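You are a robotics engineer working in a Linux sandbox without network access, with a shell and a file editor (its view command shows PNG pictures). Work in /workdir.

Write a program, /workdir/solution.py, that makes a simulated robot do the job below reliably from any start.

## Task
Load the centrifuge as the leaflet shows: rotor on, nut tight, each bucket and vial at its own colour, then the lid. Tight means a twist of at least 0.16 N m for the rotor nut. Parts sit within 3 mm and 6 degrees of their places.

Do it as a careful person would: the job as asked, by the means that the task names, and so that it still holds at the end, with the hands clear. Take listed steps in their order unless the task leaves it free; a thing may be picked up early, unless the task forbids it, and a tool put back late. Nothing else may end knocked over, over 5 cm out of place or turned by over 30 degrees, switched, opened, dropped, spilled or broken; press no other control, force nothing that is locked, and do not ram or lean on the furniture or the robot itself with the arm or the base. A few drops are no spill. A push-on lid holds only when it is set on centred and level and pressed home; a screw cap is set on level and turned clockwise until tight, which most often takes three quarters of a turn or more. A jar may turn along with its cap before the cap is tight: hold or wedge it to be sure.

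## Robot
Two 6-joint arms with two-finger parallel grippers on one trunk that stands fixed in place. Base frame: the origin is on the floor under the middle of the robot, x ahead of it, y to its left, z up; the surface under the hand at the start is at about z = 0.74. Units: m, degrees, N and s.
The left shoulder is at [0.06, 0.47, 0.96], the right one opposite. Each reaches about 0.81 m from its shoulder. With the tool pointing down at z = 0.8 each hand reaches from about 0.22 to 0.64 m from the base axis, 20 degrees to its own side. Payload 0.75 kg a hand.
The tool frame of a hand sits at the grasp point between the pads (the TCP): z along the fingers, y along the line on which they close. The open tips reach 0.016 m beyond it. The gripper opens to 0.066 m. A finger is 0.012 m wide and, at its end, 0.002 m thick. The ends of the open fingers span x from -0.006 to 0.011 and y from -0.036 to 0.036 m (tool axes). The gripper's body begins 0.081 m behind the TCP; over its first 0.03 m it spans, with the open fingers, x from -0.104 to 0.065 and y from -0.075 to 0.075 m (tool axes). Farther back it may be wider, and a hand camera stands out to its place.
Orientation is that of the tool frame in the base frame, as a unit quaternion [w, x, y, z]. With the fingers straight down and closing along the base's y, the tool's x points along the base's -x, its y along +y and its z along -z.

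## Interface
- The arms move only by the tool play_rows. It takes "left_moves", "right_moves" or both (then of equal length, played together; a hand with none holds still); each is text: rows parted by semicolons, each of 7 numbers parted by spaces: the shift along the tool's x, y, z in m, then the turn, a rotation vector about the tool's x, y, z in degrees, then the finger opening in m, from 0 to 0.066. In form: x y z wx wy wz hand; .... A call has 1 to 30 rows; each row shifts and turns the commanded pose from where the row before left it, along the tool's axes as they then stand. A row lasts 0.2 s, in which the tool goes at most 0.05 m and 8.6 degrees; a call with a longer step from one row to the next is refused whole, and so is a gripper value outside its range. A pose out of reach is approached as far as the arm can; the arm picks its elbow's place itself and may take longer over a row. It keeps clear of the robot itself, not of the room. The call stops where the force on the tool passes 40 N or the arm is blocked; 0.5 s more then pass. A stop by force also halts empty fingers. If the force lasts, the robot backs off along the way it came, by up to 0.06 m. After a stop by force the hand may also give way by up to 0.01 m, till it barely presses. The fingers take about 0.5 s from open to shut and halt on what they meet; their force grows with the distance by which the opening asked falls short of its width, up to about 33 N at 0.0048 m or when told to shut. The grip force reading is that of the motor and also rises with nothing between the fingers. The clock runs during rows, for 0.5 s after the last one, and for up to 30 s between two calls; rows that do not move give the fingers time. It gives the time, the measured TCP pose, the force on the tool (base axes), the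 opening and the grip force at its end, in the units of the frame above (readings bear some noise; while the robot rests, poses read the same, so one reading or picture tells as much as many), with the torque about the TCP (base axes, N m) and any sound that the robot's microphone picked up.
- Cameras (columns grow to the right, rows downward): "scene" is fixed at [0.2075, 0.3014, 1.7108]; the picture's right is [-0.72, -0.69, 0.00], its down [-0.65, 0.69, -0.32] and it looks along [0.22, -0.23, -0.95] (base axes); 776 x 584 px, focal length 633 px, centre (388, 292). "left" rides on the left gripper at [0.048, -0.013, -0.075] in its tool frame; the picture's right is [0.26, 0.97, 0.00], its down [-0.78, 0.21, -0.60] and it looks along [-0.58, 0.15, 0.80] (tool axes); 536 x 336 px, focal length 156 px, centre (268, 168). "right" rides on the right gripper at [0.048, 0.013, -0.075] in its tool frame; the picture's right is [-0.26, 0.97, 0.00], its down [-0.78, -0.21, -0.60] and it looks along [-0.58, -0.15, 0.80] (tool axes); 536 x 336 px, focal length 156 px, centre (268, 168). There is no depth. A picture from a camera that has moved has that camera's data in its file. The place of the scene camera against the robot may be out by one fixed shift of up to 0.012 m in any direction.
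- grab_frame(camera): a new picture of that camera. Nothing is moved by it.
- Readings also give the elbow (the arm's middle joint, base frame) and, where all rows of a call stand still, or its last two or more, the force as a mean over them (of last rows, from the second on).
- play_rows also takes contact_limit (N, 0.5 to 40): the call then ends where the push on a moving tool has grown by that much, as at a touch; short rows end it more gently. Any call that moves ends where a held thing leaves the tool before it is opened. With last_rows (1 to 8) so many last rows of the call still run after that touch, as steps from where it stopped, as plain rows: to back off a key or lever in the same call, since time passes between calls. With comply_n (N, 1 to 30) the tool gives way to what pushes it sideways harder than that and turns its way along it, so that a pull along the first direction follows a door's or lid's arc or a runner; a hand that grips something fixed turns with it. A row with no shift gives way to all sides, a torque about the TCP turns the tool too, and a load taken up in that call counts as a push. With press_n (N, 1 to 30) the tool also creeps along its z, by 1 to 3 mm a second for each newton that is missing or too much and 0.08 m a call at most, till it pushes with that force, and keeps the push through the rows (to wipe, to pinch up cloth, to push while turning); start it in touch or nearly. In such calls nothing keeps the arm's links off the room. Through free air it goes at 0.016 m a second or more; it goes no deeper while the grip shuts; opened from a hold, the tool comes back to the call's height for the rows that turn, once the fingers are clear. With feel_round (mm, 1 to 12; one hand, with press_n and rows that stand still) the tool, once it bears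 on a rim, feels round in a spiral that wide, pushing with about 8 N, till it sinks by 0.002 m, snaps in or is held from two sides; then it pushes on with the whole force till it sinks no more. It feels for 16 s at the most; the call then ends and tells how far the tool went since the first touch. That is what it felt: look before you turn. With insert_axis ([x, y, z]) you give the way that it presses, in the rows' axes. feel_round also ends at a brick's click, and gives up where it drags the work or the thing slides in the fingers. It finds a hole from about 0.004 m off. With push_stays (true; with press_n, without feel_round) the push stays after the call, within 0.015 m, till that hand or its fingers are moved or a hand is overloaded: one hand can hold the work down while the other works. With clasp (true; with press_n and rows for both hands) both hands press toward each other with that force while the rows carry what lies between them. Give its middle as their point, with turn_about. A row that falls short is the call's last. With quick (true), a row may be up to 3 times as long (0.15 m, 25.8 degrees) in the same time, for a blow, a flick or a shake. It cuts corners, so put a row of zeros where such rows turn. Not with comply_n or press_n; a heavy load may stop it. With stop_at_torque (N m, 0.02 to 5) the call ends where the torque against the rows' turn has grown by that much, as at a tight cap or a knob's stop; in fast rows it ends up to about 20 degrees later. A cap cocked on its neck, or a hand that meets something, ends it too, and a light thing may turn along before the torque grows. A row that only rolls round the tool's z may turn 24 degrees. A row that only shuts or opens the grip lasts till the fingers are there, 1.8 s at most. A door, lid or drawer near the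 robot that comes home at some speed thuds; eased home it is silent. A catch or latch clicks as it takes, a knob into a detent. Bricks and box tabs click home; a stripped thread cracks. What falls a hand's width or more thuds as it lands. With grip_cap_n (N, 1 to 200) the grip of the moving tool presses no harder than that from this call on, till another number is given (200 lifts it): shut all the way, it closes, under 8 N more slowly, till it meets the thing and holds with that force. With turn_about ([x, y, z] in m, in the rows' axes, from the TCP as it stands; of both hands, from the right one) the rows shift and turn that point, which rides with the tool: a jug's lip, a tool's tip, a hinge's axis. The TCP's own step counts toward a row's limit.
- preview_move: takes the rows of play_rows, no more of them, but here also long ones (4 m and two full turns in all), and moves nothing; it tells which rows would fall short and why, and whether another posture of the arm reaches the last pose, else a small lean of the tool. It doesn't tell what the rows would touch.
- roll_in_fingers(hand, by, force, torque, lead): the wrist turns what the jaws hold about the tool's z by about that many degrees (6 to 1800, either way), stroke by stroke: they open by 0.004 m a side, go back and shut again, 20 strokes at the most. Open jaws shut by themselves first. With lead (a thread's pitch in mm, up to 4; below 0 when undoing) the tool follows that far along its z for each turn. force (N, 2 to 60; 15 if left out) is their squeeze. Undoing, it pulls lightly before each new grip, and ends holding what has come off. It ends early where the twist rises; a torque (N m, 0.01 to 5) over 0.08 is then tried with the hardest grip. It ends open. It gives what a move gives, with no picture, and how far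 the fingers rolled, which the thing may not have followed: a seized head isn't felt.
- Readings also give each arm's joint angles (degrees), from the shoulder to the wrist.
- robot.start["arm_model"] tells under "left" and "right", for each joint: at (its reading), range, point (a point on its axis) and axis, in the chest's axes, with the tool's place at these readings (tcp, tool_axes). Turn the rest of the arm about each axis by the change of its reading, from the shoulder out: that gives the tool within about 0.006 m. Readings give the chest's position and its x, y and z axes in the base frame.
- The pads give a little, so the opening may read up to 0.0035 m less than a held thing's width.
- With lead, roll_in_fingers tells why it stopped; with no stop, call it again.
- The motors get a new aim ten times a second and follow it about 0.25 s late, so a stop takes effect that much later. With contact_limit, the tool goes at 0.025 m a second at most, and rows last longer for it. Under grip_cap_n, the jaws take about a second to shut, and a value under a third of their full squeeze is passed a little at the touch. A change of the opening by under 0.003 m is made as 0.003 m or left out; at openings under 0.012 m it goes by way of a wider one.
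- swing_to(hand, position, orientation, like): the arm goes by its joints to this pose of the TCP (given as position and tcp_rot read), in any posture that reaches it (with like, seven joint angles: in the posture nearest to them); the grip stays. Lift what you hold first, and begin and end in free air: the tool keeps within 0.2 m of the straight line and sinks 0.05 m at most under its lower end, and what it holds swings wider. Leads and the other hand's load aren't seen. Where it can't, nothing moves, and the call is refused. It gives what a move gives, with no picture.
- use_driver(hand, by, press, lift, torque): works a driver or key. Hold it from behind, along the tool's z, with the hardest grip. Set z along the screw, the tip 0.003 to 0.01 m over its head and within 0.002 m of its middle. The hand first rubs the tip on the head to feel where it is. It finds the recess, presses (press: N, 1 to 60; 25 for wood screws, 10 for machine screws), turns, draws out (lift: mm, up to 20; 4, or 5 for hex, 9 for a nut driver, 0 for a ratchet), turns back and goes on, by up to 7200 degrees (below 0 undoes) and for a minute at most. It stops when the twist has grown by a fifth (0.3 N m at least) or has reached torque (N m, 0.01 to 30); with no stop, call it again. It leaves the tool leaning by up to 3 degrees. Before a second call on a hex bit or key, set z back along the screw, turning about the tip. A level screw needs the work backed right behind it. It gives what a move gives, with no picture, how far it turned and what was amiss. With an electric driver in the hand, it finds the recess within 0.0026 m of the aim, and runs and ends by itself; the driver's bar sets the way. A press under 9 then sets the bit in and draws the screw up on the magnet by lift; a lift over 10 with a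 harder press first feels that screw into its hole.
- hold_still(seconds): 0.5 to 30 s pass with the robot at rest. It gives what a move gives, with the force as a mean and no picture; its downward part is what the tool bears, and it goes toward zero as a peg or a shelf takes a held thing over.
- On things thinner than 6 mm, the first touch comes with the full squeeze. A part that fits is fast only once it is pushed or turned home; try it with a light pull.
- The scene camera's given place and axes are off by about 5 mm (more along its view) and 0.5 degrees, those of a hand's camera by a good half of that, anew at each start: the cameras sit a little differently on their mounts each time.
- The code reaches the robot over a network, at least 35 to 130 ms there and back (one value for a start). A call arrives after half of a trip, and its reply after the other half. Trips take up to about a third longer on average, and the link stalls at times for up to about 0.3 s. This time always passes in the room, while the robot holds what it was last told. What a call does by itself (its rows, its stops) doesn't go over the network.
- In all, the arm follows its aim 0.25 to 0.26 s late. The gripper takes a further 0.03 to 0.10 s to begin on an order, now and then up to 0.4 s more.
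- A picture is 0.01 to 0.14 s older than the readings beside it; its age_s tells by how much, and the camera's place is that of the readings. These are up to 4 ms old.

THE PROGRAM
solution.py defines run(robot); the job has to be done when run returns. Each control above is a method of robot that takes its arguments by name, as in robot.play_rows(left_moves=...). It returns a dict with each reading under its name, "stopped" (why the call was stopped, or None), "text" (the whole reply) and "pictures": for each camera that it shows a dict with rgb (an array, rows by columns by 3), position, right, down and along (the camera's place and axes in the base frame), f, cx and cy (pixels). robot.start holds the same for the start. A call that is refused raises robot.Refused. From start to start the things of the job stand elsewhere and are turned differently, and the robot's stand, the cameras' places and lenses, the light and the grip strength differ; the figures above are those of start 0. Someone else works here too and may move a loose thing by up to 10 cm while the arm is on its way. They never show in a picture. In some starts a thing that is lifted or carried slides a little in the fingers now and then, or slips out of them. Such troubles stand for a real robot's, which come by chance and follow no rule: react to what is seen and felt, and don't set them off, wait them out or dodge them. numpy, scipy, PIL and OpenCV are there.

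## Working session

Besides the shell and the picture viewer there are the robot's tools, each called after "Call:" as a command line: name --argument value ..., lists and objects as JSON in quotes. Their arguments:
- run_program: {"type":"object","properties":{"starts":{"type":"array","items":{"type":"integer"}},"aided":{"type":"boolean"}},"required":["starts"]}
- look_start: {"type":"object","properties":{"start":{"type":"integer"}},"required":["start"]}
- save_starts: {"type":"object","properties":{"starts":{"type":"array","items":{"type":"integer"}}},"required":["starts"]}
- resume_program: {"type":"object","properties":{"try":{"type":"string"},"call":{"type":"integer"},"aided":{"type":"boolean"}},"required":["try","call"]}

Start 0 reads:
time: 0.0
left_position: [0.3947, 0.2952, 1.0286]
left_tcp_rot: [-0.006, 0.001, 1.0, 0.004]
left_ft_force: [0.3, 0.1, -0.8]
left_ft_torque: [-0.01, 0.02, 0.02]
left_opening: 0.066
left_finger_force: 0.1
left_joint angles: [27.7, 4.2, 0.0, 90.8, -0.1, 85.8, 27.5]
left_elbow: [0.132, 0.4318, 1.255]
right_position: [0.341, -0.0895, 1.0218]
right_tcp_rot: [-0.005, -0.002, 1.0, -0.007]
right_ft_force: [0.8, -0.6, 0.2]
right_ft_torque: [0.02, -0.03, 0.04]
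right_opening: 0.066
right_finger_force: 0.0
right_joint angles: [53.5, 24.1, 0.0, 63.6, 0.0, 93.3, 53.3]
right_elbow: [0.1651, -0.328, 1.2099]
chest position: [0.0001, 0.0, 0.9601]
chest axes: [[1.0, 0.0, 0.0], [0.0, 1.0, 0.0], [0.0, 0.0, 1.0]]
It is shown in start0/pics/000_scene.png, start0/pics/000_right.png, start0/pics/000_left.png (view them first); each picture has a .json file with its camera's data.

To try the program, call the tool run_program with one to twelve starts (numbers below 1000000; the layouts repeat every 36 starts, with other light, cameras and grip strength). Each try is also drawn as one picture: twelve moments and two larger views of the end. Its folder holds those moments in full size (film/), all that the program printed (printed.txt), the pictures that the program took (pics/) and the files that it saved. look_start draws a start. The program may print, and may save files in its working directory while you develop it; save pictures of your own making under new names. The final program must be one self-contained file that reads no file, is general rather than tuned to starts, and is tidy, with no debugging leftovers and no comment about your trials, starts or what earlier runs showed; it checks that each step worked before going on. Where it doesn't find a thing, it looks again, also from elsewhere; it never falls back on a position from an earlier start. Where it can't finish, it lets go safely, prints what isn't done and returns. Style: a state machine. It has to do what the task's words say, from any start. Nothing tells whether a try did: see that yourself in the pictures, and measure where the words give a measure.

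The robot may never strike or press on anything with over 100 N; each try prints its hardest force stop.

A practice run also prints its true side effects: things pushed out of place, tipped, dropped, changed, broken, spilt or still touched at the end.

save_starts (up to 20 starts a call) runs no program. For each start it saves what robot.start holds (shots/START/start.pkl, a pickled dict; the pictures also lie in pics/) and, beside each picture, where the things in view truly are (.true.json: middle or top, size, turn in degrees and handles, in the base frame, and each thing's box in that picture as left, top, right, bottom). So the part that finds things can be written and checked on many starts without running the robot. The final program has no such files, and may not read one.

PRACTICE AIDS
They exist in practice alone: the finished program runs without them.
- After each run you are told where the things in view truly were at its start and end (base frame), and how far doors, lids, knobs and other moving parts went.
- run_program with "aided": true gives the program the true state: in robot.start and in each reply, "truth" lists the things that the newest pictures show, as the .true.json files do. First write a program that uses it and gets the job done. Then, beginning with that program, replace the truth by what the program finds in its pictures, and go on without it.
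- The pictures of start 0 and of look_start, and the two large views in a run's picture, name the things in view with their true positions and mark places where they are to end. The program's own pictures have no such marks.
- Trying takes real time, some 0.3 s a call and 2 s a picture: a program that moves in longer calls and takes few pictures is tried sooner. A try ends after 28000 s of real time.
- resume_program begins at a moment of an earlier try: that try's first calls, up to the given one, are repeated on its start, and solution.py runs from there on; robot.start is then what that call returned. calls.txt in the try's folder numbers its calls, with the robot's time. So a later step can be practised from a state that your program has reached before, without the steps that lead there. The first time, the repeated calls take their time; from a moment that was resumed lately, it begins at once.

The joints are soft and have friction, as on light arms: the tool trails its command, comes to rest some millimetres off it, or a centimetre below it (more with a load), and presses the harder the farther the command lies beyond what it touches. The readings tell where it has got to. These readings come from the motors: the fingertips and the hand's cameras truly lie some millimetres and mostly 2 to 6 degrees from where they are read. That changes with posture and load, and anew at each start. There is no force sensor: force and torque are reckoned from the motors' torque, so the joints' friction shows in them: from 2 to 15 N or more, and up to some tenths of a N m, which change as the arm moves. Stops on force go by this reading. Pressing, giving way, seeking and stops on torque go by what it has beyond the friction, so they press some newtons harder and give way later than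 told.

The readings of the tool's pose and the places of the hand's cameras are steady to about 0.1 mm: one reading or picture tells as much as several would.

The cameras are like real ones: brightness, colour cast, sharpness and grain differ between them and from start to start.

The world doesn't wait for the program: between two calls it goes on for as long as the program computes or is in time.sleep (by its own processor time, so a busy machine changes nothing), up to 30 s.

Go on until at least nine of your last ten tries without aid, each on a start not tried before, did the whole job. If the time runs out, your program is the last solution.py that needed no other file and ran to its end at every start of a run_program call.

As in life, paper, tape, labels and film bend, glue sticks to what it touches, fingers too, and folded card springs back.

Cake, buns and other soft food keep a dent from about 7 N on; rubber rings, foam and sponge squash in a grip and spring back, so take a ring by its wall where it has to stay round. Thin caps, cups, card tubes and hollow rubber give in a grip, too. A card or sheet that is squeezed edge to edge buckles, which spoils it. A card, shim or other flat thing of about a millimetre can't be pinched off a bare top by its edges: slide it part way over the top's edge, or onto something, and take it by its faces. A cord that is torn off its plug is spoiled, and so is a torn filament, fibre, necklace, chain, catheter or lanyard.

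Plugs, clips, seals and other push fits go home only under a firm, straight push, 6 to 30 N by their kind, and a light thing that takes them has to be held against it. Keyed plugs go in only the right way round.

```bash
cd /workdir; ls -laR . | head -50; cat start0/pics/*.json; nproc; free -g; python3 -c "import cv2, scipy, numpy; print(cv2.__version__, scipy.__version__, numpy.__version__)"; pip list 2>/dev/null
```

```text
.:
total 16
drwxr-xr-x  4 agent agent 4096 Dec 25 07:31 .
drwxr-xr-x 22 root  root  4096 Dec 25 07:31 ..
drwxr-xr-x  2 agent agent 4096 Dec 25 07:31 pics
drwxr-xr-x  3 agent agent 4096 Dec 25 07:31 start0

./pics:
total 8
drwxr-xr-x 2 agent agent 4096 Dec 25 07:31 .
drwxr-xr-x 4 agent agent 4096 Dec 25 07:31 ..

./start0:
total 12
drwxr-xr-x 3 agent agent 4096 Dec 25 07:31 .
drwxr-xr-x 4 agent agent 4096 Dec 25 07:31 ..
drwxr-xr-x 2 agent agent 4096 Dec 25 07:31 pics

./start0/pics:
total 1292
drwxr-xr-x 2 agent agent   4096 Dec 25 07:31 .
drwxr-xr-x 3 agent agent   4096 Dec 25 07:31 ..
-rw-r--r-- 1 agent agent    196 Jan  1  1970 000_left.json
-rw-r--r-- 1 agent agent 255962 Jan  1  1970 000_left.png
-rw-r--r-- 1 agent agent    200 Jan  1  1970 000_right.json
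-rw-r--r-- 1 agent agent 292977 Jan  1  1970 000_right.png
-rw-r--r-- 1 agent agent    198 Jan  1  1970 000_scene.json
-rw-r--r-- 1 agent agent 748883 Jan  1  1970 000_scene.png
{"position": [0.3481, 0.281, 1.1028], "right": [-0.2548, 0.9669, 0.0116], "down": [0.7832, 0.1993, 0.589], "along": [0.5672, 0.1593, -0.8081], "f": 156.1, "cx": 268.0, "cy": 168.0, "age_s": 0.086}{"position": [0.2932, -0.0764, 1.0967], "right": [0.2521, 0.9675, -0.0168], "down": [0.7831, -0.1938, 0.591], "along": [0.5686, -0.1621, -0.8065], "f": 156.1, "cx": 268.0, "cy": 168.0, "age_s": 0.077}{"position": [0.2075, 0.3014, 1.7108], "right": [-0.7233, -0.6906, 0.0], "down": [-0.6547, 0.6857, -0.3182], "along": [0.2197, -0.2301, -0.948], "f": 632.9, "cx": 388.0, "cy": 292.0, "age_s": 0.071}2
               total        used        free      shared  buff/cache   available
Mem:               3           0           3           0           0           3
Swap:              0           0           0
4.12.0 1.16.1 2.3.5
```

View /workdir/start0/pics/000_scene.png

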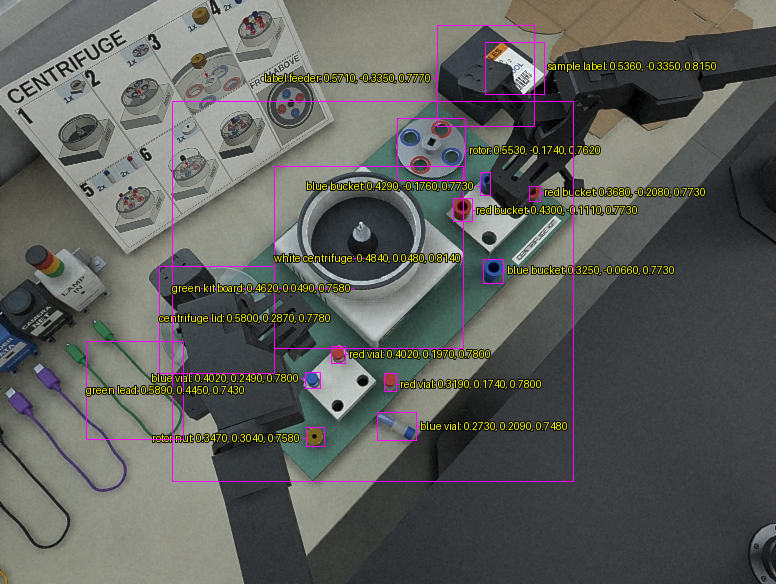

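View /workdir/start0/pics/000_right.png

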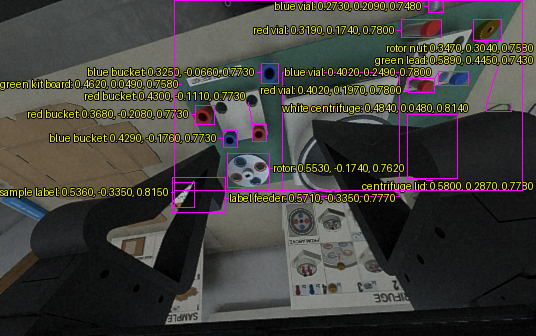

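View /workdir/start0/pics/000_left.png

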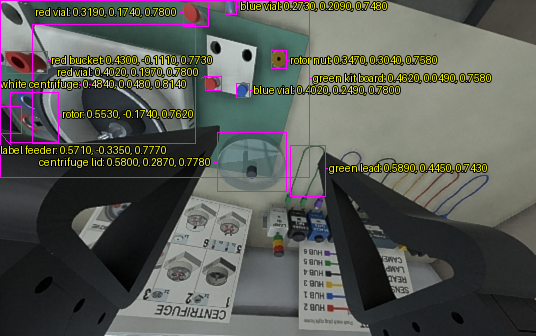

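Call:
save_starts --starts '[0,1,2,3,4,5,6,7,8,9,10,11,12,13,14,15,16,17,18,19]'

```text
shots/0: start.pkl, pics/000_scene.true.json, pics/000_right.true.json, pics/000_left.true.json
shots/1: start.pkl, pics/000_scene.true.json, pics/000_right.true.json, pics/000_left.true.json
shots/2: start.pkl, pics/000_scene.true.json, pics/000_right.true.json, pics/000_left.true.json
shots/3: start.pkl, pics/000_scene.true.json, pics/000_right.true.json, pics/000_left.true.json
shots/4: start.pkl, pics/000_scene.true.json, pics/000_right.true.json, pics/000_left.true.json
shots/5: start.pkl, pics/000_scene.true.json, pics/000_right.true.json, pics/000_left.true.json
shots/6: start.pkl, pics/000_scene.true.json, pics/000_right.true.json, pics/000_left.true.json
shots/7: start.pkl, pics/000_scene.true.json, pics/000_right.true.json, pics/000_left.true.json
shots/8: start.pkl, pics/000_scene.true.json, pics/000_right.true.json, pics/000_left.true.json
shots/9: start.pkl, pics/000_scene.true.json, pics/000_right.true.json, pics/000_left.true.json
shots/10: start.pkl, pics/000_scene.true.json, pics/000_right.true.json, pics/000_left.true.json
shots/11: start.pkl, pics/000_scene.true.json, pics/000_right.true.json, pics/000_left.true.json
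shots/12: start.pkl, pics/000_scene.true.json, pics/000_right.true.json, pics/000_left.true.json
shots/13: start.pkl, pics/000_scene.true.json, pics/000_right.true.json, pics/000_left.true.json
shots/14: start.pkl, pics/000_scene.true.json, pics/000_right.true.json, pics/000_left.true.json
shots/15: start.pkl, pics/000_scene.true.json, pics/000_right.true.json, pics/000_left.true.json
shots/16: start.pkl, pics/000_scene.true.json, pics/000_right.true.json, pics/000_left.true.json
shots/17: start.pkl, pics/000_scene.true.json, pics/000_right.true.json, pics/000_left.true.json
shots/18: start.pkl, pics/000_scene.true.json, pics/000_right.true.json, pics/000_left.true.json
shots/19: start.pkl, pics/000_scene.true.json, pics/000_right.true.json, pics/000_left.true.json
```

```bash
cd /workdir; ls -R shots | head -40; ls pics | head; cat shots/0/pics/*scene*.true.json 2>/dev/null || find . -name "*.true.json" | head
```

```text
shots:
0
1
10
11
12
13
14
15
16
17
18
19
2
3
4
5
6
7
8
9

shots/0:
pics
start.pkl

shots/0/pics:
000_left.json
000_left.png
000_left.true.json
000_right.json
000_right.png
000_right.true.json
000_scene.json
000_scene.png
000_scene.true.json

shots/1:
pics
start.pkl
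{"time_s": 0.0, "things": [{"name": "white centrifuge", "centre": [0.484, 0.048, 0.814], "size": [0.2, 0.225, 0.128], "yaw": -91.0, "tilt": 0, "foot_top_z": [0.75, 0.878], "box": [274, 166, 463, 348]}, {"name": "rotor", "centre": [0.553, -0.174, 0.762], "size": [0.118, 0.118, 0.024], "yaw": -74.0, "tilt": 0, "foot_top_z": [0.75, 0.774], "box": [397, 118, 465, 180]}, {"name": "red bucket", "centre": [0.43, -0.111, 0.773], "size": [0.029, 0.029, 0.046], "yaw": 89.0, "tilt": 0, "foot_top_z": [0.75, 0.796], "box": [453, 198, 472, 221]}, {"name": "red vial", "centre": [0.402, 0.197, 0.78], "size": [0.018, 0.018, 0.06], "yaw": 89.0, "tilt": 0, "foot_top_z": [0.75, 0.81], "box": [331, 346, 345, 363]}, {"name": "red bucket", "centre": [0.368, -0.208, 0.773], "size": [0.029, 0.029, 0.046], "yaw": 36.0, "tilt": 0, "foot_top_z": [0.75, 0.796], "box": [529, 186, 540, 201]}, {"name": "red vial", "centre": [0.319, 0.174, 0.78], "size": [0.018, 0.018, 0.06], "yaw": 133.0, "tilt": 0, "foot_top_z": [0.75, 0.81], "box": [384, 373, 396, 391]}, {"name": "blue bucket", "centre": [0.429, -0.176, 0.773], "size": [0.029, 0.029, 0.046], "yaw": 89.0, "tilt": 0, "foot_top_z": [0.75, 0.796], "box": [480, 172, 490, 195]}, {"name": "blue vial", "centre": [0.273, 0.209, 0.748], "size": [0.018, 0.018, 0.06], "yaw": 112.0, "tilt": 88, "foot_top_z": [0.737, 0.76], "box": [377, 412, 416, 440]}, {"name": "blue bucket", "centre": [0.325, -0.066, 0.773], "size": [0.029, 0.029, 0.046], "yaw": 125.0, "tilt": 0, "foot_top_z": [0.75, 0.796], "box": [483, 259, 503, 283]}, {"name": "blue vial", "centre": [0.402, 0.249, 0.78], "size": [0.018, 0.018, 0.06], "yaw": 89.0, "tilt": 0, "foot_top_z": [0.75, 0.81], "box": [305, 372, 320, 388]}, {"name": "centrifuge lid", "centre": [0.58, 0.287, 0.778], "size": [0.172, 0.172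, 0.057], "yaw": -66.0, "tilt": 6, "foot_top_z": [0.738, 0.817], "box": [159, 266, 274, 373]}, {"name": "rotor nut", "centre": [0.347, 0.304, 0.758], "size": [0.026, 0.026, 0.016], "yaw": -148.0, "tilt": 0, "foot_top_z": [0.75, 0.766], "box": [306, 427, 324, 446]}, {"name": "green kit board", "centre": [0.462, 0.049, 0.758], "size": [0.6, 0.32, 0.036], "yaw": -91.0, "tilt": 0, "foot_top_z": [0.74, 0.776], "box": [172, 101, 573, 481]}, {"name": "green lead", "centre": [0.589, 0.445, 0.743], "corners": [[0.515, 0.463, 0.742], [0.517, 0.422, 0.742], [0.681, 0.419, 0.747], [0.681, 0.471, 0.747]], "top_z": 0.748, "box": [86, 341, 183, 439]}, {"name": "sample label", "centre": [0.536, -0.335, 0.815], "size": [0.095, 0.095, 0.0], "yaw": -90.0, "tilt": 0, "foot_top_z": [0.814, 0.816], "box": [485, 42, 544, 94]}, {"name": "label feeder", "centre": [0.571, -0.335, 0.777], "size": [0.12, 0.118, 0.075], "yaw": -90.0, "tilt": 0, "foot_top_z": [0.74, 0.815], "box": [437, 25, 534, 126]}]}
```

Call:
save_starts --starts '[20,21,22,23,24,25,26,27,28,29,30,31,32,33,34,35]'

```text
shots/20: start.pkl, pics/000_scene.true.json, pics/000_right.true.json, pics/000_left.true.json
shots/21: start.pkl, pics/000_scene.true.json, pics/000_right.true.json, pics/000_left.true.json
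shots/22: start.pkl, pics/000_scene.true.json, pics/000_right.true.json, pics/000_left.true.json
shots/23: start.pkl, pics/000_scene.true.json, pics/000_right.true.json, pics/000_left.true.json
shots/24: start.pkl, pics/000_scene.true.json, pics/000_right.true.json, pics/000_left.true.json
shots/25: start.pkl, pics/000_scene.true.json, pics/000_right.true.json, pics/000_left.true.json
shots/26: start.pkl, pics/000_scene.true.json, pics/000_right.true.json, pics/000_left.true.json
shots/27: start.pkl, pics/000_scene.true.json, pics/000_right.true.json, pics/000_left.true.json
shots/28: start.pkl, pics/000_scene.true.json, pics/000_right.true.json, pics/000_left.true.json
shots/29: start.pkl, pics/000_scene.true.json, pics/000_right.true.json, pics/000_left.true.json
shots/30: start.pkl, pics/000_scene.true.json, pics/000_right.true.json, pics/000_left.true.json
shots/31: start.pkl, pics/000_scene.true.json, pics/000_right.true.json, pics/000_left.true.json
shots/32: start.pkl, pics/000_scene.true.json, pics/000_right.true.json, pics/000_left.true.json
shots/33: start.pkl, pics/000_scene.true.json, pics/000_right.true.json, pics/000_left.true.json
shots/34: start.pkl, pics/000_scene.true.json, pics/000_right.true.json, pics/000_left.true.json
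shots/35: start.pkl, pics/000_scene.true.json, pics/000_right.true.json, pics/000_left.true.json
```

```bash
cd /workdir; mkdir -p tools view; python3 - <<'E'
import pickle, numpy as np
s=pickle.load(open('shots/0/start.pkl','rb'))
for k,v in s.items():
    if k=='pictures':
        for c,p in v.items(): print(c,{a:(b.shape if a=='rgb' else b) for a,b in p.items()})
    else: print(k,':',v)
from PIL import Image
im=Image.open('shots/0/pics/000_scene.png')
im.crop((0,0,340,260)).resize((1360,1040),Image.LANCZOS).save('view/a.png')
im.crop((250,100,580,480)).resize((990,1140),Image.LANCZOS).save('view/b.png')
E
```

```text
stopped : None
text : time: 0.0
left_position: [0.3947, 0.2952, 1.0286]
left_tcp_rot: [-0.006, 0.001, 1.0, 0.004]
left_ft_force: [0.3, 0.1, -0.8]
left_ft_torque: [-0.01, 0.02, 0.02]
left_opening: 0.066
left_finger_force: 0.1
left_joint angles: [27.7, 4.2, 0.0, 90.8, -0.1, 85.8, 27.5]
left_elbow: [0.132, 0.4318, 1.255]
right_position: [0.341, -0.0895, 1.0218]
right_tcp_rot: [-0.005, -0.002, 1.0, -0.007]
right_ft_force: [0.8, -0.6, 0.2]
right_ft_torque: [0.02, -0.03, 0.04]
right_opening: 0.066
right_finger_force: 0.0
right_joint angles: [53.5, 24.1, 0.0, 63.6, 0.0, 93.3, 53.3]
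right_elbow: [0.1651, -0.328, 1.2099]
chest position: [0.0001, 0.0, 0.9601]
chest axes: [[1.0, 0.0, 0.0], [0.0, 1.0, 0.0], [0.0, 0.0, 1.0]]
time : 0.0
left_position : [0.3947, 0.2952, 1.0286]
left_tcp_rot : [-0.006, 0.001, 1.0, 0.004]
left_ft_force : [0.3, 0.1, -0.8]
left_ft_torque : [-0.01, 0.02, 0.02]
left_opening : 0.066
left_finger_force : 0.1
left_joint angles : [27.7, 4.2, 0.0, 90.8, -0.1, 85.8, 27.5]
left_elbow : [0.132, 0.4318, 1.255]
right_position : [0.341, -0.0895, 1.0218]
right_tcp_rot : [-0.005, -0.002, 1.0, -0.007]
right_ft_force : [0.8, -0.6, 0.2]
right_ft_torque : [0.02, -0.03, 0.04]
right_opening : 0.066
right_finger_force : 0.0
right_joint angles : [53.5, 24.1, 0.0, 63.6, 0.0, 93.3, 53.3]
right_elbow : [0.1651, -0.328, 1.2099]
chest position : [0.0001, 0.0, 0.9601]
chest axes : [[1.0, 0.0, 0.0], [0.0, 1.0, 0.0], [0.0, 0.0, 1.0]]
scene {'position': array([0.2075, 0.3014, 1.7108]), 'right': array([-0.7233, -0.6906,  0.    ]), 'down': array([-0.6547,  0.6857, -0.3182]), 'along': array([ 0.2197, -0.2301, -0.948 ]), 'f': 632.9, 'cx': 388.0, 'cy': 292.0, 'age_s': 0.071, 'rgb': (584, 776, 3)}
right {'position': array([ 0.2932, -0.0764,  1.0967]), 'right': array([ 0.2521,  0.9675, -0.0168]), 'down': array([ 0.7831, -0.1938,  0.591 ]), 'along': array([ 0.5686, -0.1621, -0.8065]), 'f': 156.1, 'cx': 268.0, 'cy': 168.0, 'age_s': 0.077, 'rgb': (336, 536, 3)}
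left {'position': array([0.3481, 0.281 , 1.1028]), 'right': array([-0.2548,  0.9669,  0.0116]), 'down': array([0.7832, 0.1993, 0.589 ]), 'along': array([ 0.5672,  0.1593, -0.8081]), 'f': 156.1, 'cx': 268.0, 'cy': 168.0, 'age_s': 0.086, 'rgb': (336, 536, 3)}
arm_model : {'left': {'at': [27.65, 4.25, 0.0, 90.82, -0.14, 85.8, 27.51], 'range': [[-175.0, 175.0], [-104.0, 70.0], [0.0, 0.0], [2.0, 178.0], [-175.0, 175.0], [-105.0, 126.0], [-175.0, 175.0]], 'point': [[0.06, 0.47, -0.048], [0.06, 0.47, 0.0], [0.06, 0.47, 0.0], [0.1323, 0.4321, 0.2948], [0.3087, 0.3397, 0.2771], [0.397, 0.2934, 0.2683], [0.3957, 0.2944, 0.1635]], 'axis': [[0.0, 0.0, -1.0], [0.4641, 0.8858, 0.0], [0.0, 0.0, 0.0], [0.4641, 0.8858, 0.0], [-0.8823, 0.4623, 0.0884], [0.4643, 0.8857, 0.0024], [0.0124, -0.0092, 0.9999]], 'slides': [False, False, False, False, False, False, False], 'tcp': [0.3946, 0.2953, 0.0685], 'tool_axes': [[-0.9999, 0.0018, 0.0116], [0.0019, 1.0, 0.0092], [-0.0116, 0.0092, -0.9999]]}, 'right': {'at': [53.55, 24.09, 0.0, 63.65, 0.04, 93.3, 53.31], 'range': [[-175.0, 175.0], [-104.0, 70.0], [0.0, 0.0], [2.0, 178.0], [-175.0, 175.0], [-105.0, 126.0], [-175.0, 175.0]], 'point': [[0.06, -0.47, -0.0481], [0.06, -0.47, 0.0], [0.06, -0.47, 0.0], [0.1651, -0.3278, 0.2496], [0.2838, -0.167, 0.2574], [0.3432, -0.0866, 0.2614], [0.342, -0.0881, 0.1567]], 'axis': [[0.0, 0.0, 1.0], [-0.8043, 0.5942, 0.0], [0.0, 0.0, 0.0], [-0.8043, 0.5942, 0.0], [0.5937, 0.8037, 0.0394], [-0.8044, 0.5941, 0.0008], [-0.0114, -0.0141, -0.9998]], 'slides': [False, False, False, False, False, False, False], 'tcp': [0.341, -0.0895, 0.0617], 'tool_axes': [[-0.9999, -0.0034, 0.0106], [-0.0035, 0.9999, -0.014], [-0.0106, -0.0141, -0.9998]]}}
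```

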